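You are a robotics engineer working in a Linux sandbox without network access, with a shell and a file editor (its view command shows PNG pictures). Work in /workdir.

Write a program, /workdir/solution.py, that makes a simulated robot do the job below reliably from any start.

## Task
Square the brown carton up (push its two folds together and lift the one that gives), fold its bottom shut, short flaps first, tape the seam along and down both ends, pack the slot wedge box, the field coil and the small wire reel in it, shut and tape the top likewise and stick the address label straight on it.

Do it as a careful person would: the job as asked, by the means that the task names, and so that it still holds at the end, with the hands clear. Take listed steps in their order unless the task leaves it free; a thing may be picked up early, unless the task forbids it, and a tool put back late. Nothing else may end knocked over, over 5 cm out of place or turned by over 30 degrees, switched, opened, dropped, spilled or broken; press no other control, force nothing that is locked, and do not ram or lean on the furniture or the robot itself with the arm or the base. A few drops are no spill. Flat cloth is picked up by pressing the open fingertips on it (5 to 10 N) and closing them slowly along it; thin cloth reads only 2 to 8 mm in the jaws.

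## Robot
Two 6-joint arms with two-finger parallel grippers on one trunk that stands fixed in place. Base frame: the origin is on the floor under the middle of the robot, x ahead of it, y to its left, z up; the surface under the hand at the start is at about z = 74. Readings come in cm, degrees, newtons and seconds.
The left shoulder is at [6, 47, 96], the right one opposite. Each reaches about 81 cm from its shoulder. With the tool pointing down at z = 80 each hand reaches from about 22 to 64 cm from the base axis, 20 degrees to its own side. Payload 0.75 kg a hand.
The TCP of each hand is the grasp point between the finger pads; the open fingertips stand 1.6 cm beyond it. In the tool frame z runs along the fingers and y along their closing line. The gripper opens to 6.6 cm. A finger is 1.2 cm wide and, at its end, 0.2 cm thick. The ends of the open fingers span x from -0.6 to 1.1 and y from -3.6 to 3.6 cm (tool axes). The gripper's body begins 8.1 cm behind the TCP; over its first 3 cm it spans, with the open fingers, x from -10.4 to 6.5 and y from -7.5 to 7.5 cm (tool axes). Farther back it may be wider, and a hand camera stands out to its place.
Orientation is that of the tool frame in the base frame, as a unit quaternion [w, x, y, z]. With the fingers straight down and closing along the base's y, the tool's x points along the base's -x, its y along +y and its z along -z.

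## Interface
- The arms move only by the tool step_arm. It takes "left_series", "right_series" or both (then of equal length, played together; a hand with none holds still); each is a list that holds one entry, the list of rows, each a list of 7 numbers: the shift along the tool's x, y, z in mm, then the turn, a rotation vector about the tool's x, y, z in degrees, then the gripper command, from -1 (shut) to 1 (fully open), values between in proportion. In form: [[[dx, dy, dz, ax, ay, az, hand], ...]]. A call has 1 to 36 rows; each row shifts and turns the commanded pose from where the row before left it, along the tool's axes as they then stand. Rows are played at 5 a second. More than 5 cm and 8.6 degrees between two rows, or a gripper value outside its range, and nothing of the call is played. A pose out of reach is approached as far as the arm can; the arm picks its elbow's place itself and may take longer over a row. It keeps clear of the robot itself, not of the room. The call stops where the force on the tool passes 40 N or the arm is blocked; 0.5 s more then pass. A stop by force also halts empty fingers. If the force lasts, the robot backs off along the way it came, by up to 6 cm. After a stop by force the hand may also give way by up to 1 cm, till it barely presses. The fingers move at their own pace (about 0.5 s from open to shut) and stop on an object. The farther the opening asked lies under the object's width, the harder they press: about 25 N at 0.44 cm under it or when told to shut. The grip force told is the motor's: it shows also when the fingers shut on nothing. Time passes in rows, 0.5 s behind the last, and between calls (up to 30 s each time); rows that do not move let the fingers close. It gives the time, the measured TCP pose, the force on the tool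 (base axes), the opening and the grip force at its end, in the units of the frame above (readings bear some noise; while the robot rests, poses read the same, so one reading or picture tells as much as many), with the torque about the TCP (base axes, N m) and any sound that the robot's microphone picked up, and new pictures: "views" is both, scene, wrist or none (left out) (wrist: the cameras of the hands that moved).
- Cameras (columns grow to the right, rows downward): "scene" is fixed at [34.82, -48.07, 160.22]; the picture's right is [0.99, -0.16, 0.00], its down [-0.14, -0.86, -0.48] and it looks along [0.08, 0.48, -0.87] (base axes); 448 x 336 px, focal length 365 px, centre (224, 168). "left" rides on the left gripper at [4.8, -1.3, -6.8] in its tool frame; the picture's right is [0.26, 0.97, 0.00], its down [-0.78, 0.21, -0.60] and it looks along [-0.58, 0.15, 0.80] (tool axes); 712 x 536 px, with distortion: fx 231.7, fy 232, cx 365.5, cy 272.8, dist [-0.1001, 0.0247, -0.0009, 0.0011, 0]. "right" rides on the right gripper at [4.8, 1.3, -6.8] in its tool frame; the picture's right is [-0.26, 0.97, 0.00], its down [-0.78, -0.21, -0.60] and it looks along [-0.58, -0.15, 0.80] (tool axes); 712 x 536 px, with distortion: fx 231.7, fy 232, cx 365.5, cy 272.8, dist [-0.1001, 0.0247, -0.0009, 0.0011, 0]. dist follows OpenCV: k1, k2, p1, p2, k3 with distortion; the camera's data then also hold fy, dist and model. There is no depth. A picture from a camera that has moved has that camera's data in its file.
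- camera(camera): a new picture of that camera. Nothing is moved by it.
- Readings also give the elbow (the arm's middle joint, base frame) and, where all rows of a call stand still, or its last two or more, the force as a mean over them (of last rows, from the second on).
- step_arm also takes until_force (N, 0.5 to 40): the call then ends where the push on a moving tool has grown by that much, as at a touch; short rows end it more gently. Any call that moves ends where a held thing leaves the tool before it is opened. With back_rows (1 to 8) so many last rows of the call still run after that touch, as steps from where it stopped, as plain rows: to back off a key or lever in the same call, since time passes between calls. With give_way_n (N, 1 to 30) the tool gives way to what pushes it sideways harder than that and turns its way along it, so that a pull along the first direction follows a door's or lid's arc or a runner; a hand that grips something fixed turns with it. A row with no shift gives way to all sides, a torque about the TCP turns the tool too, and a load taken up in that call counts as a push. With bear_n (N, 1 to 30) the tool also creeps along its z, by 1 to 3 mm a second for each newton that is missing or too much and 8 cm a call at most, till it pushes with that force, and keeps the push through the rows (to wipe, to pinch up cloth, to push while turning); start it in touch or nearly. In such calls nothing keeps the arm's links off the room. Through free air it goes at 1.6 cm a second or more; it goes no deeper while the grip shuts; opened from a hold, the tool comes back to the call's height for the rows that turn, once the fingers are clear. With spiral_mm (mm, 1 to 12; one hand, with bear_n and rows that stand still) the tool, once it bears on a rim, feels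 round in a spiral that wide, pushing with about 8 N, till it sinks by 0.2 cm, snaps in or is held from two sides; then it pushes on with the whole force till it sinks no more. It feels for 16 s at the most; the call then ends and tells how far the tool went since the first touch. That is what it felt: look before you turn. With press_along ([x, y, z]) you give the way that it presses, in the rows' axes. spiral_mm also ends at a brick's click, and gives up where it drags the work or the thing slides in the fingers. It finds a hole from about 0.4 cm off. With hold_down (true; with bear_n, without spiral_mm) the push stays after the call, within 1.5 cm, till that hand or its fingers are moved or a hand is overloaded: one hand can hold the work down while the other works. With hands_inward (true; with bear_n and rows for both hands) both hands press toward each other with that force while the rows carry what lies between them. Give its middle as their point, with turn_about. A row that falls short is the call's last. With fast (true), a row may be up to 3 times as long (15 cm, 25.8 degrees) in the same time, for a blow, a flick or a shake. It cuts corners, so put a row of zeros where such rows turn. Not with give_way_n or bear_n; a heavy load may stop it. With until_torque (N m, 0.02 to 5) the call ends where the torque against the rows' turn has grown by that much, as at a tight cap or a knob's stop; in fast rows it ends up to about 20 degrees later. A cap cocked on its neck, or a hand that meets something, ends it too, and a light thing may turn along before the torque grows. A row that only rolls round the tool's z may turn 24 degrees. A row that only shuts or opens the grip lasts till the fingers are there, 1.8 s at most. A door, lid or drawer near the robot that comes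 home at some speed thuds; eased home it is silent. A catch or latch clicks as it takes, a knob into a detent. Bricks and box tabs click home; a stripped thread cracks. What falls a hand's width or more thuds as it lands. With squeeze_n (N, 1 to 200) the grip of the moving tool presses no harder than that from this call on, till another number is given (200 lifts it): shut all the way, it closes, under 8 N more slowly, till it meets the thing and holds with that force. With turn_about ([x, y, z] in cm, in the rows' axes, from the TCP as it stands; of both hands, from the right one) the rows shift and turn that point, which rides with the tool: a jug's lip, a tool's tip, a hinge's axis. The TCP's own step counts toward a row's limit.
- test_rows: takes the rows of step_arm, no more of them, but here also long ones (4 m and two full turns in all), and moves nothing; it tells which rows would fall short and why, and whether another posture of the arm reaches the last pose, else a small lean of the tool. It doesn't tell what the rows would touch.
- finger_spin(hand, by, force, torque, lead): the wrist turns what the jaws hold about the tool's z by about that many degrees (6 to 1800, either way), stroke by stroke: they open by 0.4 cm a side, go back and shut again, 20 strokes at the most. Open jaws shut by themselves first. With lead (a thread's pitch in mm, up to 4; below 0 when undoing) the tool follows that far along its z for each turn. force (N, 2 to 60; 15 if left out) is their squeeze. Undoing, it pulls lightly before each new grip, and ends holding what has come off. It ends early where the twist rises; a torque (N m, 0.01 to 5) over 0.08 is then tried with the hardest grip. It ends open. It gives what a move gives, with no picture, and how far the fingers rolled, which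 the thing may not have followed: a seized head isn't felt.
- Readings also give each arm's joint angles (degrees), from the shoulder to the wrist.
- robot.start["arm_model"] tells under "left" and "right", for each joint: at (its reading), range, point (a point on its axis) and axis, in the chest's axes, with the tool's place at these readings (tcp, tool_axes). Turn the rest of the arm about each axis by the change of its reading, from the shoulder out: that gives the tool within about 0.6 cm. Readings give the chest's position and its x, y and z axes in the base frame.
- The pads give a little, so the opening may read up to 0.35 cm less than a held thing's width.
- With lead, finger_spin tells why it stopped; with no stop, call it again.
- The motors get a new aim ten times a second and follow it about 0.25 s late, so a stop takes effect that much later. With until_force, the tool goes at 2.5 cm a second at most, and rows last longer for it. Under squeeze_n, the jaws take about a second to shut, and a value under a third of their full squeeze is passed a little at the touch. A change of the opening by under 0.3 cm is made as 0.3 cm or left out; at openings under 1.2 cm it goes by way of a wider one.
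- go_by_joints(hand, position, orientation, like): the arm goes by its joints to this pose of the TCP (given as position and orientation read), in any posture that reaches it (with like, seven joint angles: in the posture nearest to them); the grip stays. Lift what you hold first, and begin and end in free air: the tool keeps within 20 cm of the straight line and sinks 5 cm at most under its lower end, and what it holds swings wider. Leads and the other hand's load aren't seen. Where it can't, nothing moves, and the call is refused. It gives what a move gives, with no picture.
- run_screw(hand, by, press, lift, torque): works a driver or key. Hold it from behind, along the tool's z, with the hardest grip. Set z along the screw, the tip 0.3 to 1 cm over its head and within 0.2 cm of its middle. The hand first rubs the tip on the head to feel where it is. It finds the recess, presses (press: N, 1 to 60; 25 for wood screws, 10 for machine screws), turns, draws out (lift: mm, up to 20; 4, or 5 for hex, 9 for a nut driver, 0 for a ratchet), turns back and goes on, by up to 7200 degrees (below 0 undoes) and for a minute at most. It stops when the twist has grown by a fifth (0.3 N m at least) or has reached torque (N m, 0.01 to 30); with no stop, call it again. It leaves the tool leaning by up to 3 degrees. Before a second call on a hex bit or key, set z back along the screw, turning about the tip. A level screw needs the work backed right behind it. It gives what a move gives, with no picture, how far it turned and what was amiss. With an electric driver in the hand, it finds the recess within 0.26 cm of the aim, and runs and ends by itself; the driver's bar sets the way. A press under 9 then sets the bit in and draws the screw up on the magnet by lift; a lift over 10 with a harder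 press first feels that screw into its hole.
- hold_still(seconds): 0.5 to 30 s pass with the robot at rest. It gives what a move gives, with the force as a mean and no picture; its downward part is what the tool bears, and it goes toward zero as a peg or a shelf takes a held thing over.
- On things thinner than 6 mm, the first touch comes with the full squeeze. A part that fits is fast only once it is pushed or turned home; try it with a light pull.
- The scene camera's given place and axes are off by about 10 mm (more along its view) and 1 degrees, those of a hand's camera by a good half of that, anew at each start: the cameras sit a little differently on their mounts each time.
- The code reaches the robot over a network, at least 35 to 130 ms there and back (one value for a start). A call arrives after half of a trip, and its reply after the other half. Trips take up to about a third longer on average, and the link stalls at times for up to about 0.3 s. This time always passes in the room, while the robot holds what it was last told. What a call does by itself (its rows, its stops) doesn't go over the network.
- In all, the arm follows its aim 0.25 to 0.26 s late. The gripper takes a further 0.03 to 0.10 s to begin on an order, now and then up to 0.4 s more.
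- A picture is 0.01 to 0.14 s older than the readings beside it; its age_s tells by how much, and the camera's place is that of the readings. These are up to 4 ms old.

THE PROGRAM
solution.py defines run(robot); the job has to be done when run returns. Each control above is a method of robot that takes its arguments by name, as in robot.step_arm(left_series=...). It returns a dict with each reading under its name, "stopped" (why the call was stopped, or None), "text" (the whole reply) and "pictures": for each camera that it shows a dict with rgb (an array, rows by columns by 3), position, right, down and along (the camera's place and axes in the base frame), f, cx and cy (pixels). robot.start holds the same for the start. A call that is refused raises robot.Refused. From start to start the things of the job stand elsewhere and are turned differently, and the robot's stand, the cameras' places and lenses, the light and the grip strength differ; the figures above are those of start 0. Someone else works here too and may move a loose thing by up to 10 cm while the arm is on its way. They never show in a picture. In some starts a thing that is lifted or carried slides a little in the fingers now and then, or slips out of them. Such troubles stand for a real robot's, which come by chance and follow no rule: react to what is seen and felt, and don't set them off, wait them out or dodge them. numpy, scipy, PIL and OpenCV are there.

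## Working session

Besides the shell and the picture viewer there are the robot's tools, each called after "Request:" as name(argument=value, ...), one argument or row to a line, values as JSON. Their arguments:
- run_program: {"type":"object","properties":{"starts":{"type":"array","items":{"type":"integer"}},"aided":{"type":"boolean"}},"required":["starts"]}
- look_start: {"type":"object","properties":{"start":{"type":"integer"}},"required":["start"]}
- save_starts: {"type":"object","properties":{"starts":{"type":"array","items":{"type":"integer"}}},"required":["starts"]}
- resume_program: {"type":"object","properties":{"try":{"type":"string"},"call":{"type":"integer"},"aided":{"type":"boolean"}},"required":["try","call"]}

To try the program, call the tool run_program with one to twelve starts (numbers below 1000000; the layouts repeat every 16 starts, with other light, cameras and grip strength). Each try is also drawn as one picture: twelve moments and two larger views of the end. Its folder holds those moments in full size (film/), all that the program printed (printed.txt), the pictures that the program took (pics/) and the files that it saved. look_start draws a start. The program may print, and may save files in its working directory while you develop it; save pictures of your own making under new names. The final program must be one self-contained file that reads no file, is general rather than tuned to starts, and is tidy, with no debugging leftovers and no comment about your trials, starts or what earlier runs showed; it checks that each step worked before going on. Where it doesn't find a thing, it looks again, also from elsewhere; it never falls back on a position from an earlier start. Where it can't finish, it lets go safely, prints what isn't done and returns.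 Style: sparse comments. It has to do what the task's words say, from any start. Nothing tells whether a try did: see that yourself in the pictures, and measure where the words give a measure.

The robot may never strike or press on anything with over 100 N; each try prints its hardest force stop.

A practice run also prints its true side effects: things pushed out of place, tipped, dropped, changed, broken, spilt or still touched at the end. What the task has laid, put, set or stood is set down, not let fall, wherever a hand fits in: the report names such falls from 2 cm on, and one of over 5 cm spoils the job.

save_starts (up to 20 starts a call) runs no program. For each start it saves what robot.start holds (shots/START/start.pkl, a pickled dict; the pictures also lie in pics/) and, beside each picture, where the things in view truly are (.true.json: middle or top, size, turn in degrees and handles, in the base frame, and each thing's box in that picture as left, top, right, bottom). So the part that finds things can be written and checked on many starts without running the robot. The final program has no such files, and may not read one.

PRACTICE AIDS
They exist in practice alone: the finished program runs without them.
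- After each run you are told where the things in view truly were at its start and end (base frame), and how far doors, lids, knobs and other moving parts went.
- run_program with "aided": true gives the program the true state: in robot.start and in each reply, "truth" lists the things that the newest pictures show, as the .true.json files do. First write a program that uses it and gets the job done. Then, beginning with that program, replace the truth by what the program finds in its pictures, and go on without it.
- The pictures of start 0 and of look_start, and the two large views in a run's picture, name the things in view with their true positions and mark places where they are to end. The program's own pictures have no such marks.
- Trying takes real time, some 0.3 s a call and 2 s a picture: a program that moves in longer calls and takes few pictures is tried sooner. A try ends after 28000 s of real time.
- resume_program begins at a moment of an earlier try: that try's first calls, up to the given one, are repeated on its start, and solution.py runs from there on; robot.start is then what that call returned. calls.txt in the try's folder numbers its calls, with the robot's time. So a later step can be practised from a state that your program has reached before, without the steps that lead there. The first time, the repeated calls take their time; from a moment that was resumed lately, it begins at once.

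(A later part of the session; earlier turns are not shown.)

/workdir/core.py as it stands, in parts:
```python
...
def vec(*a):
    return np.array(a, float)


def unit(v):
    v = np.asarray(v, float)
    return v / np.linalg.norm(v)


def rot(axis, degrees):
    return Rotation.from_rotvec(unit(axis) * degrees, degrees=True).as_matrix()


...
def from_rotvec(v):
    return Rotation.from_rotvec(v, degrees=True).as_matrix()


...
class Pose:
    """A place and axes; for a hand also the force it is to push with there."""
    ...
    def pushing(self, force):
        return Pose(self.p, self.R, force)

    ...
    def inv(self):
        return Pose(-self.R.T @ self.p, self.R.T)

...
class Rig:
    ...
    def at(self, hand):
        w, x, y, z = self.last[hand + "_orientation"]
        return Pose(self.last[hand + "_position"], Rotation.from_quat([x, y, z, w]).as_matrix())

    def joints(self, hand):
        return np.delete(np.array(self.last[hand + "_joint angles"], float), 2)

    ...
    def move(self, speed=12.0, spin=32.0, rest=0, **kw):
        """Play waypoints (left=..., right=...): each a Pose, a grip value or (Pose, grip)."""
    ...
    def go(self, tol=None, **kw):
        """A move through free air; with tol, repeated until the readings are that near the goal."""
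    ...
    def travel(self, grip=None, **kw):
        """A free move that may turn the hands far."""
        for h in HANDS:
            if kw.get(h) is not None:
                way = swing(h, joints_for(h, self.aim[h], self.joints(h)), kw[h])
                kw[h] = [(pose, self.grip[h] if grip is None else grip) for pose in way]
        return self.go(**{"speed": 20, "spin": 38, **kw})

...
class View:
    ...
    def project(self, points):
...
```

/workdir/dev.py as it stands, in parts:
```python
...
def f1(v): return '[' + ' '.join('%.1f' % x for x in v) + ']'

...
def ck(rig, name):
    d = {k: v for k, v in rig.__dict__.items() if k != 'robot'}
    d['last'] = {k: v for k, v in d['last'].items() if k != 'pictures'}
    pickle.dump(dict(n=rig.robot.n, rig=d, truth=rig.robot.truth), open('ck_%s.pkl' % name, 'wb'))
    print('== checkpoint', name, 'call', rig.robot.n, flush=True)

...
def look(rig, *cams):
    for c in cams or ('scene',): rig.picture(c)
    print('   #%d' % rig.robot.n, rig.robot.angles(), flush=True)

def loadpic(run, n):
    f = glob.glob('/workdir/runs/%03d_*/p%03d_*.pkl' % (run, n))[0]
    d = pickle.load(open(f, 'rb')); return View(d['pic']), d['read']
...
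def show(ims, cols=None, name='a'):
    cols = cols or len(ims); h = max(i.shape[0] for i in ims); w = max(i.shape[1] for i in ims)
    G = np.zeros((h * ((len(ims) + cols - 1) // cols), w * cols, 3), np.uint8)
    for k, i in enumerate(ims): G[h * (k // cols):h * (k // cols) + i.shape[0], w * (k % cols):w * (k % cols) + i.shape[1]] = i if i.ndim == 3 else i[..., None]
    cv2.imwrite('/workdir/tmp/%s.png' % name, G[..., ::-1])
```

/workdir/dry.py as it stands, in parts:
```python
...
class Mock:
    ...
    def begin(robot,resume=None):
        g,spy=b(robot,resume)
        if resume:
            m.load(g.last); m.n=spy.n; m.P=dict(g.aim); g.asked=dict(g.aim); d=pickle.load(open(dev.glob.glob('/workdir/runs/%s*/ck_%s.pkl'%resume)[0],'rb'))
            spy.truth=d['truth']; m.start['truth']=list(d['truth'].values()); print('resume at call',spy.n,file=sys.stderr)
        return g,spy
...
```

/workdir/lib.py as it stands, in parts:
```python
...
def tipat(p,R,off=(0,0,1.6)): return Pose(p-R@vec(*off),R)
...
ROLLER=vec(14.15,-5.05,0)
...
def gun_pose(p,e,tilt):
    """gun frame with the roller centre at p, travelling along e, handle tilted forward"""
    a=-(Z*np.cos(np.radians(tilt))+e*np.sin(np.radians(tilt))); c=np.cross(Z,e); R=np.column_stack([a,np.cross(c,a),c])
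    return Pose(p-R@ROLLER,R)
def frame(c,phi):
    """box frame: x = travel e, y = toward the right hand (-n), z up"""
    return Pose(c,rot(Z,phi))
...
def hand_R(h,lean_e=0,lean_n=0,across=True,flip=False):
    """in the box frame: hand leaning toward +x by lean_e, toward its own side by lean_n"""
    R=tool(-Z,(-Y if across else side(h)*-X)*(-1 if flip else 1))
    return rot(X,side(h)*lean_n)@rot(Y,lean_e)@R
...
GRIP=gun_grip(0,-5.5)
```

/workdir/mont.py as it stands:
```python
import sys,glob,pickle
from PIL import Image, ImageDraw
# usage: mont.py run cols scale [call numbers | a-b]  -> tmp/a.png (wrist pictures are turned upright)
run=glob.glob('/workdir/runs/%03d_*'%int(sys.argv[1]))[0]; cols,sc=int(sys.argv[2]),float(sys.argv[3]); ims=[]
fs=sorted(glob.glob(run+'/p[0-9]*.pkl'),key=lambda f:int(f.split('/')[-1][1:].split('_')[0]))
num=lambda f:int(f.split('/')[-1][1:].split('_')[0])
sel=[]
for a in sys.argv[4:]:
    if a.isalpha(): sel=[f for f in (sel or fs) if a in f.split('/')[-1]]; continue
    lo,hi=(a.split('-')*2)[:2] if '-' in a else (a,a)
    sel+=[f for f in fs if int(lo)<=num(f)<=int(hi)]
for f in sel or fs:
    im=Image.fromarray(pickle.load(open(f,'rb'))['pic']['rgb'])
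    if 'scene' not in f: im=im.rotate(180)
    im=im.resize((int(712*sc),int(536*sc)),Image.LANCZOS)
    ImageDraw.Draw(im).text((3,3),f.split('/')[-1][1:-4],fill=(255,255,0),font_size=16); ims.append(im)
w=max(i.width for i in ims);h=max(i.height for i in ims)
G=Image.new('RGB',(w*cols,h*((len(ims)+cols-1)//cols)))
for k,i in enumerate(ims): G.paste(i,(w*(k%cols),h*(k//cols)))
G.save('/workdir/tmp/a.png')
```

View /workdir/tmp/a.png

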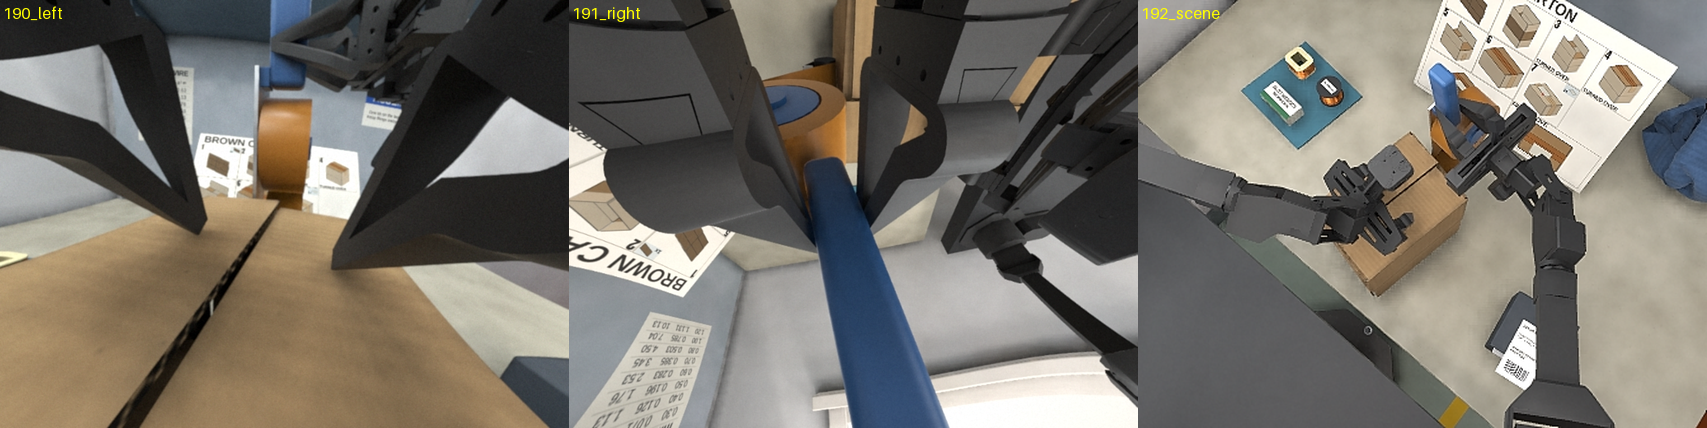

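```bash
cd /workdir && cat >> lib.py <<'EOF'
def true_roller(g,spy):
    t=spy.fresh.get('blue tape gun')
    if t is None: return None
    G=g.at('right')@GRIP.inv(); c=vec(*t['centre']); a=G.R@vec(-9.4,-1.67,0); b=vec(*t['handles'][0])-c
    w=np.cross(unit(a),unit(b)); R=from_rotvec(np.degrees(w))@G.R
    return c+R@ROLLER
def gunsay(g,spy,B):
    p=true_roller(g,spy); G=g.at('right')@GRIP.inv()
    print('      roller read',f1(B.inv()@(G@ROLLER)),'true',p is not None and f1(B.inv()@p),np.round(g.joints('right')),np.array(g.last['right_wrist_torque'])*10)
EOF
cat > exp.py <<'EOF'
from lib import *
def run(robot):
    g,spy=begin(robot,('027','a'))
    B=frame((38.85,-.55,0),169.8); e=B.R[:,0]; top=91.9
    off=vec(-2.3,1.35,-1.6)
    def L(x,z,lean=35): return B@tipat(vec(x,0,z),hand_R('left',lean,0,across=True))
    def G(x,dz,t,F=(0,0,0),n=0): return (gun_pose(B@vec(x,n,top+dz)-off,e,t)@GRIP).pushing(B.R@vec(*F))
    def st(*P,cams=('scene',),**k):
        g.move(right=list(P),speed=4,**k); look(g,*cams); gunsay(g,spy,B)
    st(G(-12.6,-4.5,10))
    st(G(-11.9,-4.5,10,(4,0,0)),cams=('scene','right'))
    st(G(-11.9,-2,10,(4,0,0)),cams=('scene','right'))
    st(G(-11.9,0,10,(4,0,0)))
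    st(G(-11.5,.85,10,(4,0,-3)),G(-10.5,1.2,10,(3,0,-6)),cams=('scene','left'))
    st(G(-7,1.2,10,(3,0,-8)),cams=('scene','left','right'))
    ck(g,'a')
EOF
python3 dry.py 8
```

```text
dry ok: calls 209 rows 19resume at call 192
```

Request:
resume_program(
  try="027_start8",
  call=192,
  aided=true,
)

```text
start 8: the program ran to its end; ended at 218 s after 17 calls; force stops 0; side effects: pk carton back bottom is still touched; pk carton front bottom is still touched; pk gun is still touched; picture: runs/028_start8/film.png
truly, at the start (base frame, cm): brown carton middle [46.4, 6.7, 74.2], turned -86.0 degrees; slot wedge box middle [42.7, 32.4, 76.1], turned -86.0 degrees; brown carton inside top [42.0, 6.4, 81.8], turned -86.0 degrees; field coil middle [51.3, 37.8, 76.2], turned -86.0 degrees; small wire reel middle [52.0, 28.0, 76.5], turned -86.0 degrees; address label middle [35.3, -33.2, 81.5], turned -82.0 degrees; packing board middle [47.5, 32.7, 74.3], turned -86.0 degrees; brown carton back bottom flap middle [38.6, -8.8, 75.1], turned to 0.0 degrees (shut 90.0, open 0.0); brown carton back wall middle [47.5, -8.2, 75.1], turned to 178.0 degrees (shut 90.0, open 0.0); brown carton front bottom flap middle [37.6, 6.1, 74.2], turned to 0.0 degrees (shut 90.0, open 0.0); brown carton left bottom flap middle [37.8, 9.2, 74.8], turned to 0.0 degrees (shut 90.0, open 0.0); brown carton left wall middle [46.2, 9.8, 74.8], turned to 2.0 degrees (shut 90.0, open 0.0); label feeder middle [38.6, -32.7, 77.7], turned -82.0 degrees; brown carton back top flap middle [56.4, -7.6, 75.1], turned to 0.0 degrees (shut 90.0, open 0.0); brown carton left top flap middle [54.7, 10.4, 74.8], turned to 0.0 degrees (shut 90.0, open 0.0); brown carton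 front top flap middle [55.3, 7.4, 74.2], turned to 0.0 degrees (shut 90.0, open 0.0)
truly, at the end (base frame, cm): brown carton middle [37.2, -8.1, 86.6], turned -10.0 degrees; slot wedge box middle [44.6, 35.0, 76.1], turned -96.0 degrees; brown carton inside top [38.5, -0.5, 91.1], turned -10.0 degrees; field coil middle [54.0, 38.8, 76.2], turned -96.0 degrees; small wire reel middle [53.0, 29.1, 76.5], turned -97.0 degrees; address label middle [35.3, -33.2, 81.5], turned -82.0 degrees; brown carton front bottom flap middle [37.8, -4.3, 91.7], turned to 90.0 degrees (shut 90.0, open 0.0); brown carton back bottom flap middle [39.8, 3.2, 92.0], turned to 86.0 degrees (shut 90.0, open 0.0); brown carton right bottom flap middle [45.6, -1.6, 91.3], turned to 89.7 degrees (shut 90.0, open 0.0); brown carton left bottom flap middle [32.0, 0.5, 91.1], turned to 93.7 degrees (shut 90.0, open 0.0); blue tape gun middle [50.7, -2.5, 106.2], turned -22.0 degrees; brown carton right wall middle [49.3, -2.4, 86.6], turned to 87.4 degrees (shut 90.0, open 0.0); brown carton left wall middle [28.3, 1.3, 86.6], turned to 87.4 degrees (shut 90.0, open 0.0); brown carton front top flap middle [37.2, -8.1, 77.8], turned to -0.1 degrees (shut 90.0, open 0.0); brown carton back top flap middle [40.4, 6.8, 77.8], turned to 1.9 degrees (shut 90.0, open 0.0); brown carton right top flap middle [49.3, -2.4, 78.2], turned to 0.9 degrees (shut 90.0, open 0.0)
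truly, parts that move: brown carton back bottom flap turns from 90 (shut) to 0 (open) degrees: 0 at the start, 0 to 86 on the way, 86 at the end; brown carton back wall turns from 90 (shut) to 0 (open) degrees: 178 at the start, 92.6 to 178 on the way, 92.6 at the end; brown carton front bottom flap turns from 90 (shut) to 0 (open) degrees: 0 at the start, 0 to 90 on the way, 90 at the end; brown carton left bottom flap turns from 90 (shut) to 0 (open) degrees: 0 at the start, 0 to 93.8 on the way, 93.7 at the end; brown carton left wall turns from 90 (shut) to 0 (open) degrees: 2 at the start, 2 to 87.4 on the way, 87.4 at the end; brown carton back top flap turns from 90 (shut) to 0 (open) degrees: 0 at the start, 0 to 1.9 on the way, 1.9 at the end; brown carton left top flap turns from 90 (shut) to 0 (open) degrees: 0 at the start, 0 to 0.4 on the way, 0.4 at the end; brown carton front top flap turns from 90 (shut) to 0 (open) degrees: 0 at the start, -0.1 to 0.7 on the way, -0.1 at the end
#193 mv t=211.0 | R[53.5 -4.0 108.0] F[3 1 -12] w2.2
   #194 babf=85.4 batf=1.9 baw=92.6 frbf=89.2 lebf=93.7 lew=87.4 ribf=89.6 | carton [37.2 -8.1 86.6] yaw -10 tilt 90 pe gun [54.0 -2.7 101.2] yaw -35 tilt 86
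      roller read [-14.8 0.9 88.0] true [-12.2 0.1 86.5] [ 28.  33.  76. 104.  54.  58.] [ 0.   0.  -3.4]
#195 mv t=211.8 | R[52.4 -3.5 108.0] F[23 9 -7] w2.2
   #197 babf=85.5 batf=1.9 baw=92.6 frbf=89.3 lebf=93.7 lew=87.4 ribf=89.6 riw=87.4 | carton [37.2 -8.1 86.6] yaw -10 tilt 90 pe gun [53.2 -2.3 101.4] yaw -26 tilt 86
      roller read [-14.7 0.7 88.1] true [-12.2 -0.2 86.6] [ 29.  32.  77. 104.  54.  54.] [-2.8 -6.4  2.4]
#198 mv t=213.3 | R[52.3 -3.4 110.5] F[6 1 -13] w2.2
   #200 babf=85.6 batf=1.9 baw=92.6 frbf=89.5 lebf=93.7 lew=87.4 ribf=89.6 riw=87.4 | carton [37.2 -8.1 86.6] yaw -10 tilt 90 pe gun [53.2 -2.2 103.9] yaw -27 tilt 86
      roller read [-14.5 0.6 90.5] true [-12.2 -0.2 89.1] [ 29.  31.  75. 101.  53.  59.] [ 1.2 -4.9  2.8]
#201 mv t=214.6 | R[52.4 -3.3 112.5] F[7 0 -12] w2.2
   #202 babf=85.7 batf=1.9 baw=92.6 frbf=89.6 lebf=93.7 lew=87.4 ribf=89.7 riw=87.4 | carton [37.2 -8.1 86.6] yaw -10 tilt 90 pe gun [53.3 -2.1 105.9] yaw -27 tilt 86
      roller read [-14.4 0.5 92.6] true [-12.2 -0.3 91.1] [29. 30. 72. 99. 53. 64.] [ 1.2 -4.2  2.7]
#203 mv t=216.0 | R[51.8 -3.5 112.8] F[24 9 -4] w2.2 heard: rip
   #205 babf=85.8 batf=1.9 frbf=89.8 lebf=93.7 lew=87.4 ribf=89.7 ritf=1 riw=87.4 | carton [37.2 -8.1 86.6] yaw -10 tilt 90 pe gun [52.9 -2.4 106.2] yaw -30 tilt 85
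      roller read [-14.1 1.1 92.8] true [-12.3 0.2 91.3] [29. 28. 74. 98. 52. 63.] [-1.6 -6.9  3. ]
#206 mv t=217.6 | R[49.0 -3.4 112.3] F[23 8 -6] w2.3
   #209 babf=86 batf=1.9 frbf=90 lebf=93.7 lew=87.4 ribf=89.7 riw=87.4 | carton [37.2 -8.1 86.6] yaw -10 tilt 90 pe gun [50.7 -2.5 106.2] yaw -22 tilt 85
      roller read [-11.7 1.8 92.4] true [-12.3 0.7 91.2] [ 32.  23.  83. 101.  49.  58.] [-1.4 -8.6  3. ]
== checkpoint a call 209
```

```bash
cd /workdir && python3 - <<'EOF'
from dev import *
ims=[]
for n,box in ((197,(180,20,480,240)),(200,(180,20,480,240)),(209,(180,20,480,240)),(205,(250,90,480,290)),(208,(250,90,480,290))):
    v,r=loadpic(28,n); x0,y0,x1,y1=box
    ims.append(cv2.resize(v.rgb[y0:y1,x0:x1],None,fx=2,fy=2,interpolation=cv2.INTER_CUBIC))
show(ims,3)
EOF
ls runs/028_start8/film
```

```text
00_188s.png
01_199s.png
02_210s.png
03_210s.png
04_211s.png
05_212s.png
06_212s.png
07_213s.png
08_215s.png
09_216s.png
10_218s.png
11_218s.png
```

View /workdir/tmp/a.png

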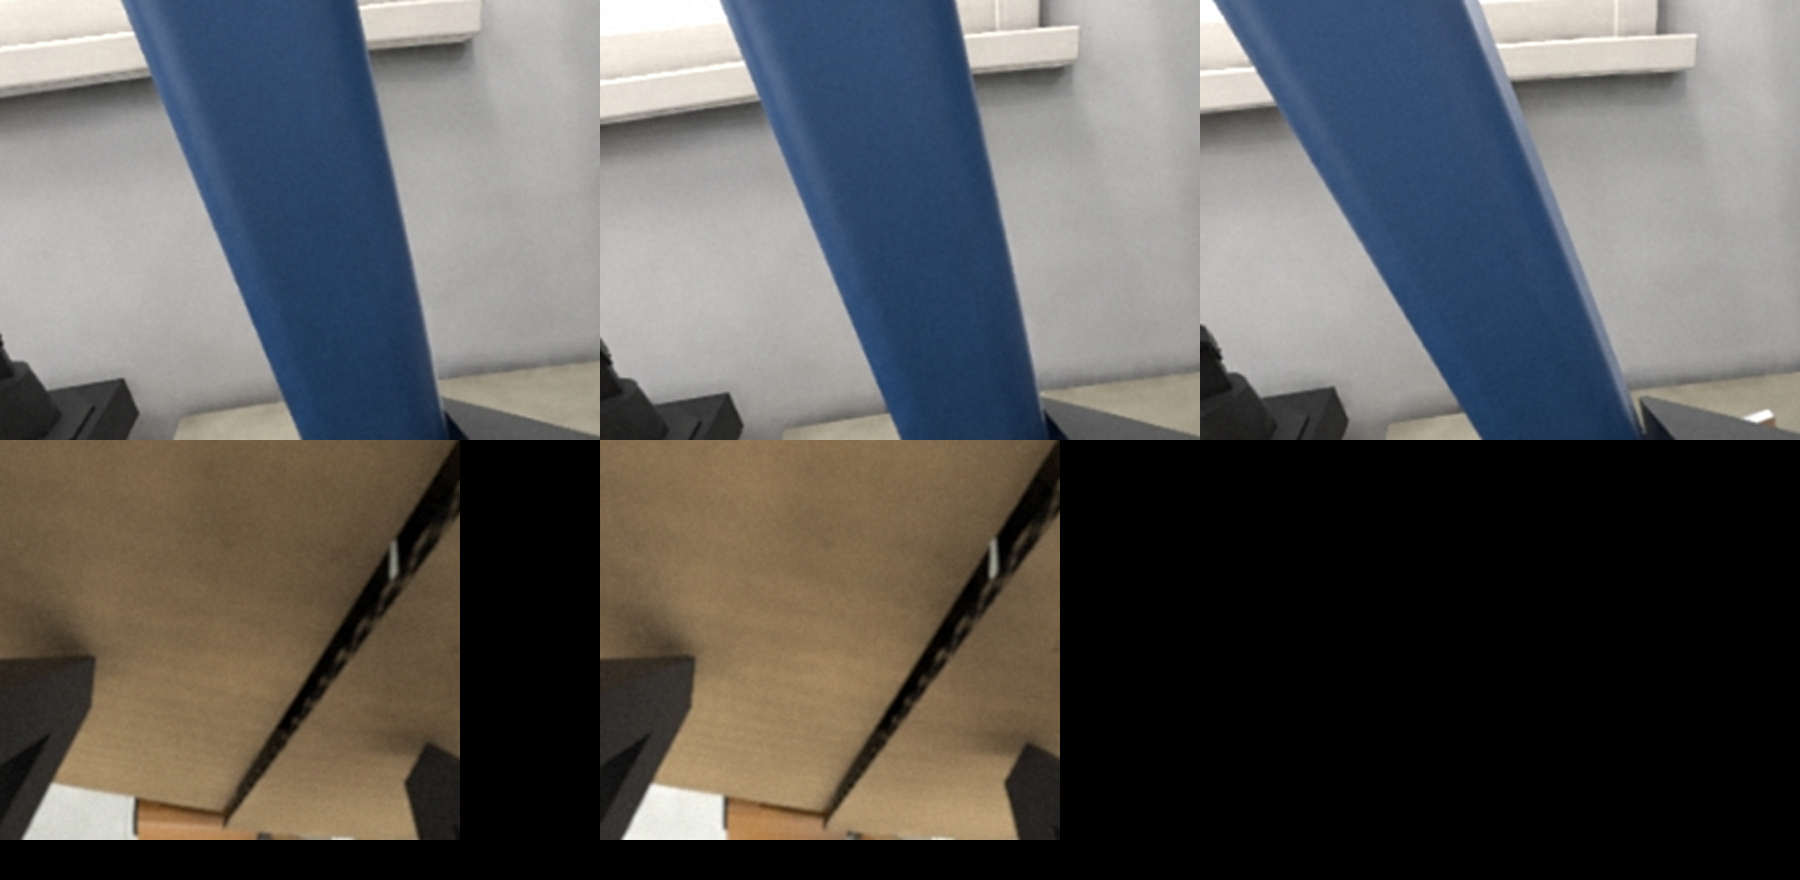

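```bash
cd /workdir && cat >> dev.py <<'EOF'
def crops(run, items, sc=2, cols=None, gamma=1):
    """items: (call, x0,y0,x1,y1) in the picture as mont.py shows it (wrist pictures turned by 180)"""
    ims = []
    for n, x0, y0, x1, y1 in items:
        v, r = loadpic(run, n); im = v.rgb[::-1, ::-1] if v.rgb.shape[1] > 500 else v.rgb
        im = cv2.resize(np.ascontiguousarray(im[y0:y1, x0:x1]), None, fx=sc, fy=sc, interpolation=cv2.INTER_CUBIC)
        im = (255 * (im / 255.) ** gamma).astype(np.uint8)
        cv2.putText(im, str(n), (4, 16), 0, .55, (255, 255, 0), 2); ims.append(im)
    show(ims, cols)
EOF
python3 - <<'EOF'
from dev import *
crops(28,[(n,200,20,440,200) for n in (197,200,209)]+[(n,260,80,500,300) for n in (205,208)],2,3)
EOF
```

```text
(no output)
```

View /workdir/tmp/a.png

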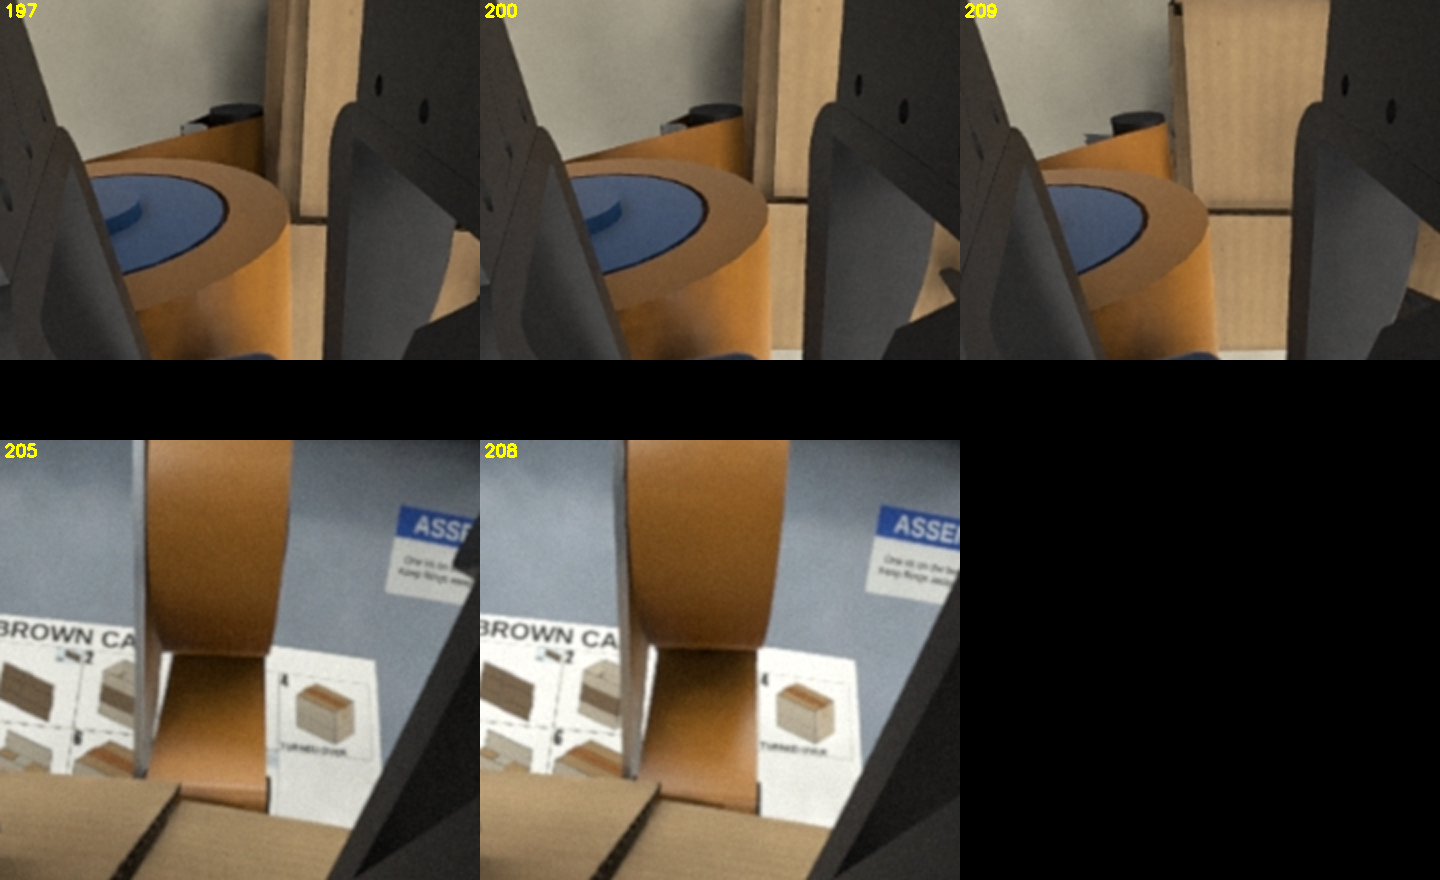

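```bash
cd /workdir && cat > exp.py <<'EOF'
from lib import *
def run(robot):
    g,spy=begin(robot,('027','a'))
    B=frame((38.85,-.55,0),169.8); e=B.R[:,0]; top=91.9
    off=vec(-2.3,1.35,-1.6)
    def L(x,z,lean=35): return B@tipat(vec(x,0,z),hand_R('left',lean,0,across=True))
    def G(x,dz,t,F=(0,0,0),n=-.9): return (gun_pose(B@vec(x,n,top+dz)-off,e,t)@GRIP).pushing(B.R@vec(*F))
    def st(*P,cams=('scene',),**k):
        g.move(right=list(P),speed=4,**k); look(g,*cams); gunsay(g,spy,B)
    st(G(-13.5,-4,8),G(-11,-4,8))
    st(G(-11,0,8),G(-11,3,8))
    st(G(-9,3,5),cams=('scene','left'))
    st(G(-8,.8,0))
    st(G(-4,.8,0),cams=('scene','left','right'))
    ck(g,'a')
    g.go(left=[L(-1,top+2),L(7,top+3)],speed=8); look(g,'scene','left')
    st(G(1,.8,0),cams=('scene','left'))
    ck(g,'b')
EOF
python3 dry.py 8
```

```text
dry ok: calls 211 rows 42resume at call 192
```

Request:
resume_program(
  try="027_start8",
  call=192,
  aided=true,
)

```text
start 8: the program ran to its end; ended at 223 s after 19 calls; force stops 0; side effects: pk gun is still touched; picture: runs/029_start8/film.png
truly, at the start (base frame, cm): brown carton middle [46.4, 6.7, 74.2], turned -86.0 degrees; slot wedge box middle [42.7, 32.4, 76.1], turned -86.0 degrees; brown carton inside top [42.0, 6.4, 81.8], turned -86.0 degrees; field coil middle [51.3, 37.8, 76.2], turned -86.0 degrees; small wire reel middle [52.0, 28.0, 76.5], turned -86.0 degrees; address label middle [35.3, -33.2, 81.5], turned -82.0 degrees; packing board middle [47.5, 32.7, 74.3], turned -86.0 degrees; brown carton back bottom flap middle [38.6, -8.8, 75.1], turned to 0.0 degrees (shut 90.0, open 0.0); brown carton back wall middle [47.5, -8.2, 75.1], turned to 178.0 degrees (shut 90.0, open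 0.0); brown carton front bottom flap middle [37.6, 6.1, 74.2], turned to 0.0 degrees (shut 90.0, open 0.0); brown carton left bottom flap middle [37.8, 9.2, 74.8], turned to 0.0 degrees (shut 90.0, open 0.0); brown carton left wall middle [46.2, 9.8, 74.8], turned to 2.0 degrees (shut 90.0, open 0.0); label feeder middle [38.6, -32.7, 77.7], turned -82.0 degrees; brown carton back top flap middle [56.4, -7.6, 75.1], turned to 0.0 degrees (shut 90.0, open 0.0); brown carton left top flap middle [54.7, 10.4, 74.8], turned to 0.0 degrees (shut 90.0, open 0.0); brown carton front top flap middle [55.3, 7.4, 74.2], turned to 0.0 degrees (shut 90.0, open 0.0)
truly, at the end (base frame, cm): brown carton middle [37.2, -8.1, 86.6], turned -10.0 degrees; slot wedge box middle [44.6, 35.0, 76.1], turned -96.0 degrees; brown carton inside top [38.5, -0.5, 91.1], turned -10.0 degrees; field coil middle [54.0, 38.8, 76.2], turned -96.0 degrees; small wire reel middle [53.0, 29.1, 76.5], turned -97.0 degrees; address label middle [35.3, -33.2, 81.5], turned -82.0 degrees; brown carton left bottom flap middle [32.1, 0.5, 91.1], turned to 93.7 degrees (shut 90.0, open 0.0); blue tape gun middle [43.0, 0.2, 107.3], turned -144.0 degrees; brown carton front bottom flap middle [37.9, -4.3, 92.0], turned to 86.4 degrees (shut 90.0, open 0.0); brown carton back bottom flap middle [39.8, 3.2, 91.9], turned to 87.0 degrees (shut 90.0, open 0.0); brown carton left wall middle [28.3, 1.3, 86.6], turned to 87.4 degrees (shut 90.0, open 0.0); brown carton back wall middle [40.5, 6.9, 86.6], turned to 92.6 degrees (shut 90.0, open 0.0); brown carton right wall middle [49.4, -2.4, 86.6], turned to 87.4 degrees (shut 90.0, open 0.0); brown carton front top flap middle [37.2, -8.1, 77.8], turned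 to -0.1 degrees (shut 90.0, open 0.0); label feeder middle [38.6, -32.7, 77.7], turned -82.0 degrees; packing board middle [49.4, 34.6, 74.3], turned -97.0 degrees
truly, parts that move: brown carton back bottom flap turns from 90 (shut) to 0 (open) degrees: 0 at the start, 0 to 90.3 on the way, 87 at the end; brown carton back wall turns from 90 (shut) to 0 (open) degrees: 178 at the start, 92.6 to 178 on the way, 92.6 at the end; brown carton front bottom flap turns from 90 (shut) to 0 (open) degrees: 0 at the start, 0 to 90.3 on the way, 86.4 at the end; brown carton left bottom flap turns from 90 (shut) to 0 (open) degrees: 0 at the start, 0 to 93.7 on the way, 93.7 at the end; brown carton left wall turns from 90 (shut) to 0 (open) degrees: 2 at the start, 2 to 87.4 on the way, 87.4 at the end; brown carton back top flap turns from 90 (shut) to 0 (open) degrees: 0 at the start, 0 to 1.9 on the way, 1.9 at the end; brown carton left top flap turns from 90 (shut) to 0 (open) degrees: 0 at the start, 0 to 0.4 on the way, 0.4 at the end; brown carton front top flap turns from 90 (shut) to 0 (open) degrees: 0 at the start, -0.2 to 0 on the way, -0.1 at the end
#193 mv t=212.0 | R[53.5 -3.6 108.6] F[23 8 -7] w2.2
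   #194 babf=85.5 batf=1.9 frbf=89.3 lebf=93.7 lew=87.4 ribf=89.6 ritf=1 riw=87.4 | carton [37.2 -8.1 86.6] yaw -10 tilt 90 pe gun [54.1 -2.3 101.9] yaw -35 tilt 86
      roller read [-14.7 0.6 88.7] true [-12.4 -0.4 87.2] [ 29.  33.  75. 103.  53.  59.] [-0.7 -5.3  3.4]
#195 mv t=214.4 | R[52.6 -2.4 115.4] F[5 2 -12] w2.2
   #196 babf=85.7 batf=1.9 frbf=89.6 lebf=93.7 lew=87.4 ribf=89.7 ritf=1 riw=87.4 | carton [37.2 -8.1 86.6] yaw -10 tilt 90 pe gun [53.2 -1.1 108.6] yaw -45 tilt 86
      roller read [-12.5 -0.5 95.5] true [-10.5 -1.2 94.1] [30. 30. 66. 95. 51. 76.] [1.8 1.1 3.1]
#197 mv t=215.6 | R[51.6 -2.3 115.5] F[21 10 -4] w2.2
   #199 babf=85.7 batf=1.9 frbf=89.7 lebf=93.7 lew=87.4 ribf=89.7 ritf=1 riw=87.4 | carton [37.2 -8.1 86.6] yaw -10 tilt 90 pe gun [51.9 -1.0 108.6] yaw -69 tilt 87
      roller read [-10.6 -0.4 95.7] true [-8.4 -1.2 94.3] [31. 28. 69. 96. 50. 77.] [-0.5 -0.4  3.8]
#200 mv t=217.0 | R[52.2 -2.8 114.5] F[-1 0 2] w2.2
   #201 babf=86.6 batf=1.9 frbf=90.2 lebf=93.7 lew=87.4 ribf=89.8 riw=87.4 | carton [37.2 -8.1 86.6] yaw -10 tilt 90 pe gun [52.1 -1.4 107.4] yaw -139 tilt 87
      roller read [-9.8 -0.2 94.9] true [-7.7 -0.9 93.4] [30. 29. 70. 98. 51. 78.] [-2.3  0.4 -2.8]
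#202 mv t=218.6 | R[48.3 -1.8 113.9] F[17 10 -1] w2.2 heard: rip
   #205 babf=90.3 frbf=90.3 lebf=93.7 lew=87.4 ribf=90 riw=87.4 | carton [37.2 -8.1 86.6] yaw -10 tilt 90 pe gun [48.0 -0.4 106.9] yaw -147 tilt 87
      roller read [-5.4 -0.5 94.4] true [-3.3 -1.2 93.0] [ 33.  24.  80. 103.  49.  73.] [1.  1.  3.6]
== checkpoint a call 205
#206 mv t=221.0 | L[31.0 1.0 95.9] F[5 -14 -2] w6.6
   #208 babf=89.3 baw=92.6 frbf=88.4 lebf=93.7 lew=87.4 ribf=90 riw=87.4 | carton [37.2 -8.1 86.6] yaw -10 tilt 90 pe gun [47.9 -0.5 107.0] yaw -148 tilt 87
#209 mv t=223.1 | R[43.4 -1.0 114.3] F[15 11 -3] w2.2
   #211 babf=87 baw=92.6 frbf=86.4 lebf=93.7 lew=87.4 ribf=89.9 riw=87.4 | carton [37.2 -8.1 86.6] yaw -10 tilt 90 pe gun [43.0 0.2 107.3] yaw -144 tilt 87
      roller read [-0.6 -0.4 94.7] true [1.7 -0.9 93.4] [ 38.  17.  90. 108.  46.  67.] [0.  0.9 3.3]
== checkpoint b call 211
```

```bash
cd /workdir && python3 - <<'EOF'
from dev import *
crops(29,[(n,160,60,560,360) for n in (199,204,208,211)],1.3,2)
EOF
```

```text
(no output)
```

View /workdir/tmp/a.png

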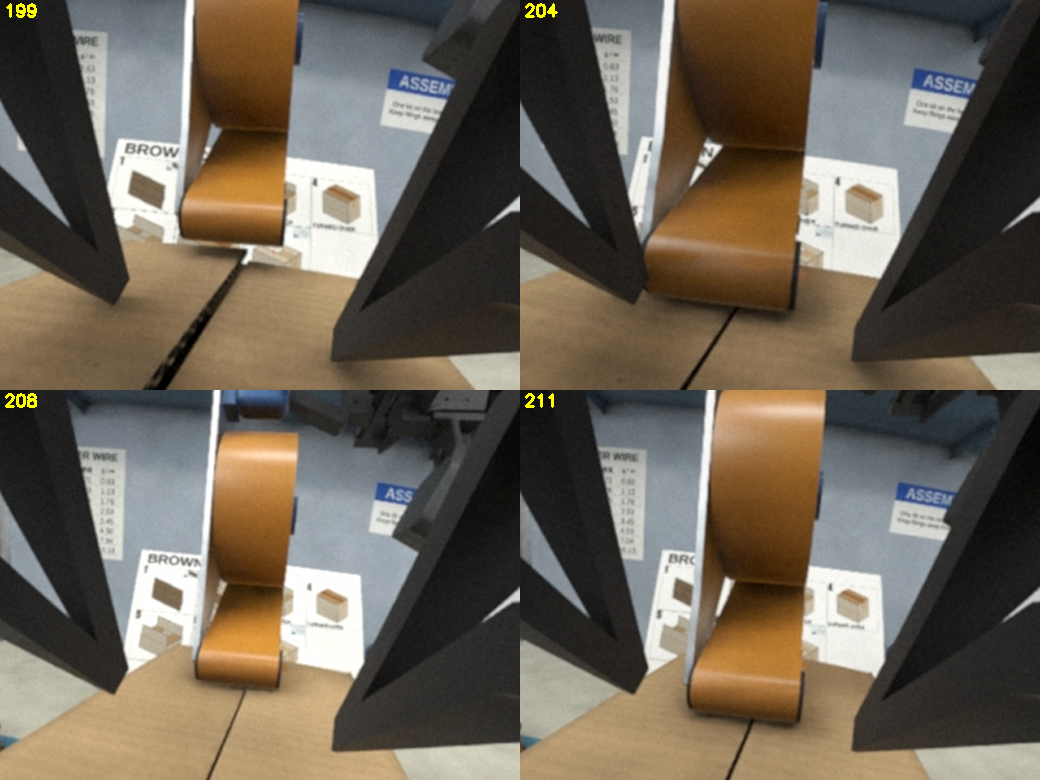

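```bash
cd /workdir && cat >> lib.py <<'EOF'
CAM={'left':Pose((4.8,-1.3,-6.8),np.column_stack([unit((.26,.97,0)),unit((-.78,.21,-.6)),unit((-.58,.15,.8))])),
     'right':Pose((4.8,1.3,-6.8),np.column_stack([unit((-.26,.97,0)),unit((-.78,-.21,-.6)),unit((-.58,-.15,.8))]))}
def seeing(h,eye,target,up=Z):
    """tool pose with the camera at eye looking at target, camera side toward up"""
    d=unit(vec(*target)-vec(*eye)); y=unit(np.cross(d,up)); x=np.cross(y,d)
    R=np.column_stack([x,y,d])@rot(Y,30)
    return Pose(vec(*eye)-R@CAM[h].p,R)
EOF
cat > exp.py <<'EOF'
from lib import *
def run(robot):
    g,spy=begin(robot,('029','b'))
    B=frame((38.85,-.55,0),169.8); e=B.R[:,0]; top=91.9
    g.go(left=g.aim['left']+vec(-2,10,6))
    g.travel(left=seeing('left',(48,20,102),(46,0,92))); look(g,'left')
    g.travel(left=seeing('left',(56,18,100),(49,-2,90))); look(g,'left')
    ck(g,'a')
EOF
python3 dry.py 8
```

```text
dry ok: calls 216 rows 41resume at call 211
```

Request:
resume_program(
  try="029_start8",
  call=211,
  aided=true,
)

```text
start 8: the program ran to its end; ended at 233 s after 5 calls; force stops 0; side effects: pk gun is still touched; picture: runs/030_start8/film.png
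truly, at the start (base frame, cm): brown carton middle [46.4, 6.7, 74.2], turned -86.0 degrees; slot wedge box middle [42.7, 32.4, 76.1], turned -86.0 degrees; brown carton inside top [42.0, 6.4, 81.8], turned -86.0 degrees; field coil middle [51.3, 37.8, 76.2], turned -86.0 degrees; small wire reel middle [52.0, 28.0, 76.5], turned -86.0 degrees; address label middle [35.3, -33.2, 81.5], turned -82.0 degrees; packing board middle [47.5, 32.7, 74.3], turned -86.0 degrees; brown carton back bottom flap middle [38.6, -8.8, 75.1], turned to 0.0 degrees (shut 90.0, open 0.0); brown carton back wall middle [47.5, -8.2, 75.1], turned to 178.0 degrees (shut 90.0, open 0.0); brown carton front bottom flap middle [37.6, 6.1, 74.2], turned to 0.0 degrees (shut 90.0, open 0.0); brown carton left bottom flap middle [37.8, 9.2, 74.8], turned to 0.0 degrees (shut 90.0, open 0.0); brown carton left wall middle [46.2, 9.8, 74.8], turned to 2.0 degrees (shut 90.0, open 0.0); label feeder middle [38.6, -32.7, 77.7], turned -82.0 degrees; brown carton back top flap middle [56.4, -7.6, 75.1], turned to 0.0 degrees (shut 90.0, open 0.0); brown carton left top flap middle [54.7, 10.4, 74.8], turned to 0.0 degrees (shut 90.0, open 0.0); brown carton front top flap middle [55.3, 7.4, 74.2], turned to 0.0 degrees (shut 90.0, open 0.0)
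truly, at the end (base frame, cm): brown carton middle [37.2, -8.1, 86.6], turned -10.0 degrees; slot wedge box middle [44.6, 35.0, 76.1], turned -96.0 degrees; brown carton inside top [38.5, -0.5, 91.1], turned -10.0 degrees; field coil middle [54.0, 38.8, 76.2], turned -96.0 degrees; small wire reel middle [53.0, 29.1, 76.5], turned -97.0 degrees; address label middle [35.3, -33.2, 81.5], turned -82.0 degrees; blue tape gun middle [42.9, 0.2, 107.4], turned -144.0 degrees; brown carton back bottom flap middle [39.8, 3.2, 92.0], turned to 86.3 degrees (shut 90.0, open 0.0); brown carton back wall middle [40.5, 6.9, 86.6], turned to 92.6 degrees (shut 90.0, open 0.0); brown carton right bottom flap middle [45.6, -1.6, 91.3], turned to 89.6 degrees (shut 90.0, open 0.0); brown carton right wall middle [49.4, -2.4, 86.6], turned to 87.4 degrees (shut 90.0, open 0.0); brown carton front bottom flap middle [37.9, -4.3, 92.0], turned to 85.5 degrees (shut 90.0, open 0.0); brown carton back top flap middle [40.5, 6.8, 77.8], turned to 1.8 degrees (shut 90.0, open 0.0); brown carton right top flap middle [49.3, -2.4, 78.2], turned to 0.9 degrees (shut 90.0, open 0.0); brown carton left bottom flap middle [32.1, 0.5, 91.1], turned to 93.7 degrees (shut 90.0, open 0.0); brown carton left wall middle [28.3, 1.3, 86.6], turned to 87.4 degrees (shut 90.0, open 0.0)
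truly, parts that move: brown carton back bottom flap turns from 90 (shut) to 0 (open) degrees: 0 at the start, 0 to 90.3 on the way, 86.3 at the end; brown carton back wall turns from 90 (shut) to 0 (open) degrees: 178 at the start, 92.6 to 178 on the way, 92.6 at the end; brown carton front bottom flap turns from 90 (shut) to 0 (open) degrees: 0 at the start, 0 to 90.3 on the way, 85.5 at the end; brown carton left bottom flap turns from 90 (shut) to 0 (open) degrees: 0 at the start, 0 to 93.7 on the way, 93.7 at the end; brown carton left wall turns from 90 (shut) to 0 (open) degrees: 2 at the start, 2 to 87.4 on the way, 87.4 at the end; brown carton back top flap turns from 90 (shut) to 0 (open) degrees: 0 at the start, 0 to 1.9 on the way, 1.8 at the end; brown carton left top flap turns from 90 (shut) to 0 (open) degrees: 0 at the start, 0 to 0.4 on the way, 0.4 at the end; brown carton front top flap turns from 90 (shut) to 0 (open) degrees: 0 at the start, -0.2 to 0 on the way, -0.1 at the end
#212 mv t=224.7 | L[28.9 10.9 102.1] F[3 -11 -1] w6.6
#213 mv t=230.3 | L[46.1 13.2 97.3] F[1 -1 3] w6.6
   #214 babf=86.5 batf=1.9 baw=92.6 frbf=85.8 lebf=93.7 lew=87.4 ribf=89.6 riw=87.4 | carton [37.2 -8.1 86.6] yaw -10 tilt 90 pe gun [42.9 0.2 107.4] yaw -144 tilt 88
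#215 mv t=233.4 | L[52.3 11.7 95.9] F[-15 4 4] w6.6
   #216 babf=86.3 batf=1.8 baw=92.6 frbf=85.5 lebf=93.7 lew=87.4 ribf=89.6 riw=87.4 | carton [37.2 -8.1 86.6] yaw -10 tilt 90 pe gun [42.9 0.2 107.4] yaw -144 tilt 88
== checkpoint a call 216
```

```bash
cd /workdir && python3 - <<'EOF'
from dev import *
crops(30,[(n,130,40,600,420) for n in (214,216)],1.8,2)
EOF
```

```text
(no output)
```

View /workdir/tmp/a.png

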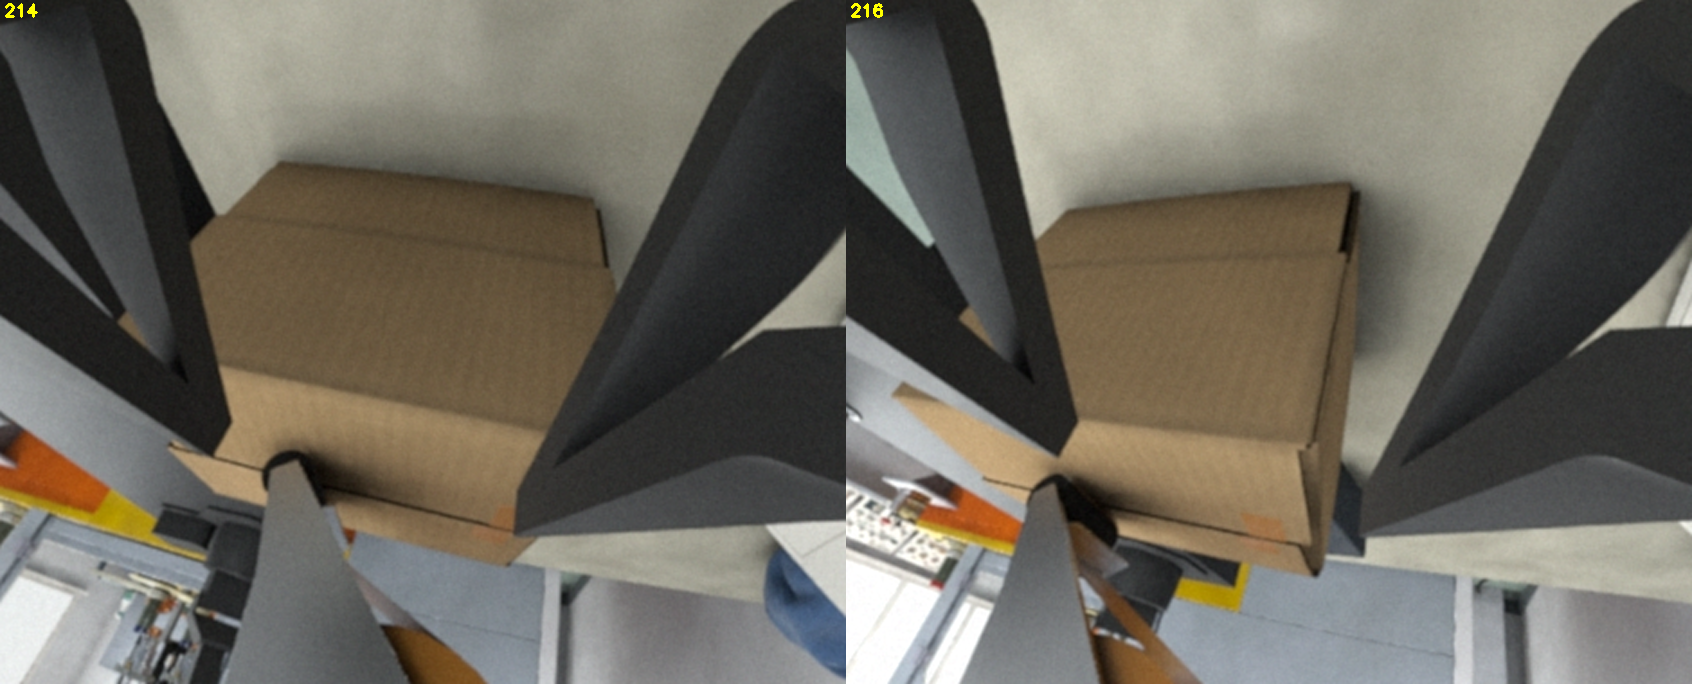

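```bash
cd /workdir && python3 - <<'EOF'
from dev import *
ims=[]
for run,n,c in ((18,7,None),(18,9,None),(30,216,None)):
    v,r=loadpic(run,n)
    G=Pose((56.9,-39.2,76.9),rot(Z,92))
    p=G@vec(13,-3.5,1) if run==18 else vec(38,-1,95)
    u=v.project(p); print(u,v.pose.p)
    if run==30: u=np.array([712-130-(1070-846)/1.8,536-40-530/1.8])
    x,y=int(u[0]),int(u[1]); s=70
    im=v.rgb[max(0,y-s):y+s,max(0,x-s):x+s]
    ims.append((255*(cv2.resize(im,None,fx=4.5,fy=4.5,interpolation=cv2.INTER_CUBIC)/255.)**.6).astype(np.uint8))
show(ims)
EOF
```

```text
[438.8 331.8] [ 49.1 -27.8  91.7]
[415.7 346.4] [ 39.6 -26.9  86.5]
[444.8 214.7] [ 55.9  18.  100. ]
```

View /workdir/tmp/a.png

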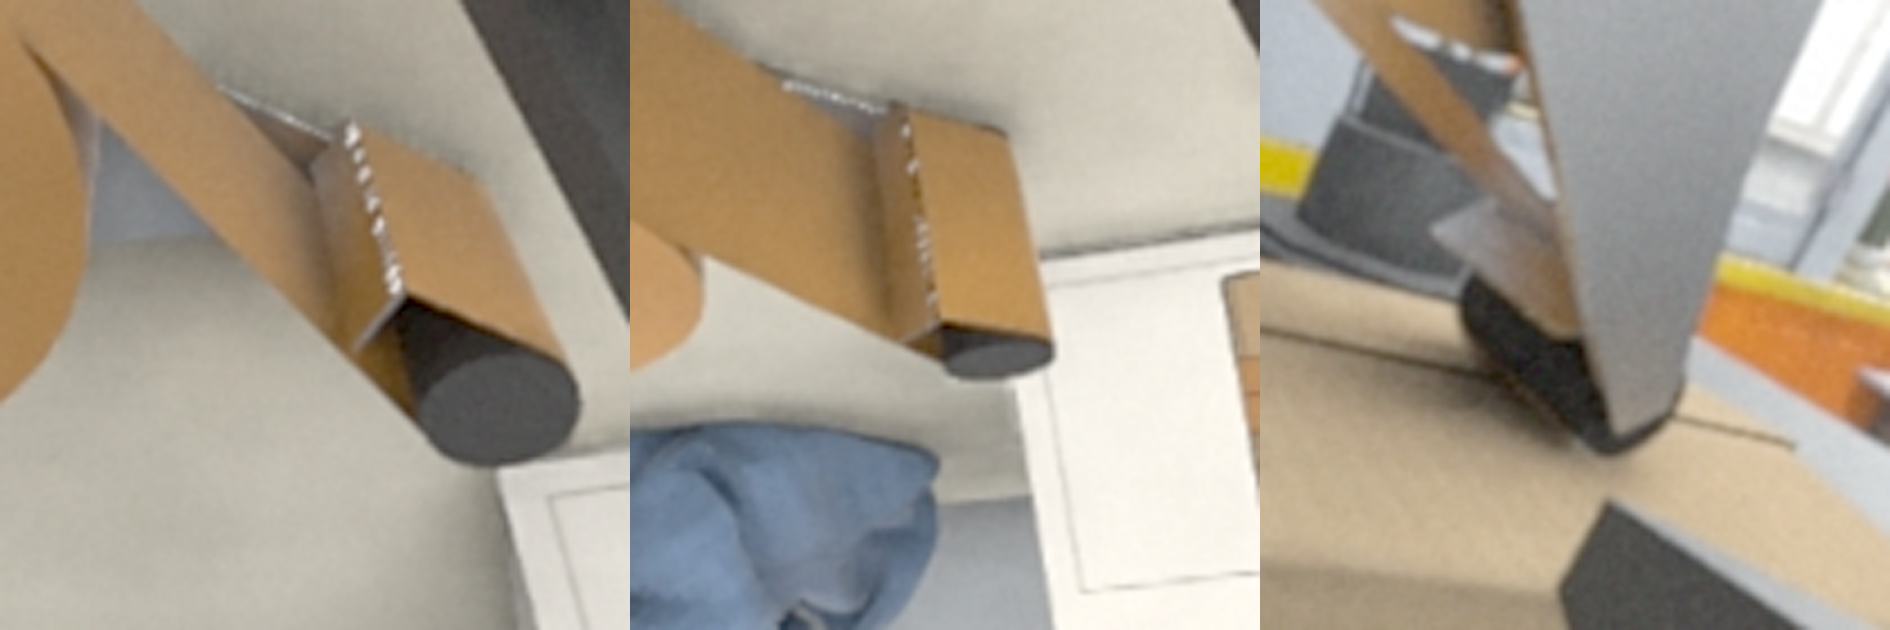

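```bash
cd /workdir && cat > exp.py <<'EOF'
from lib import *
def run(robot):
    g,spy=begin(robot,('030','a'))
    B=frame((38.85,-.55,0),169.8); e=B.R[:,0]; top=91.9
    off=vec(-2.3,1.35,-1.4)
    def G(x,dz,t,F=(0,0,0),n=-.4): return (gun_pose(B@vec(x,n,top+dz)-off,e,t)@GRIP).pushing(B.R@vec(*F))
    def st(*P,cams=('left',),**k):
        g.move(right=list(P),speed=4,**k); look(g,*cams); gunsay(g,spy,B)
    g.travel(left=seeing('left',(48,17,99),(44,0,93),-Z)); look(g,'left')
    st(G(1,3.5,0))
    st(G(-5,3.5,35))
    st(G(-5,0,35))
    st(G(-3,0,35))
    st(G(0,0,35))
    st(G(3,0,35))
    st(G(3,0,15))
    st(G(5,0,15))
    ck(g,'a')
EOF
python3 dry.py 8
```

```text
dry ok: calls 234 rows 71resume at call 216
```

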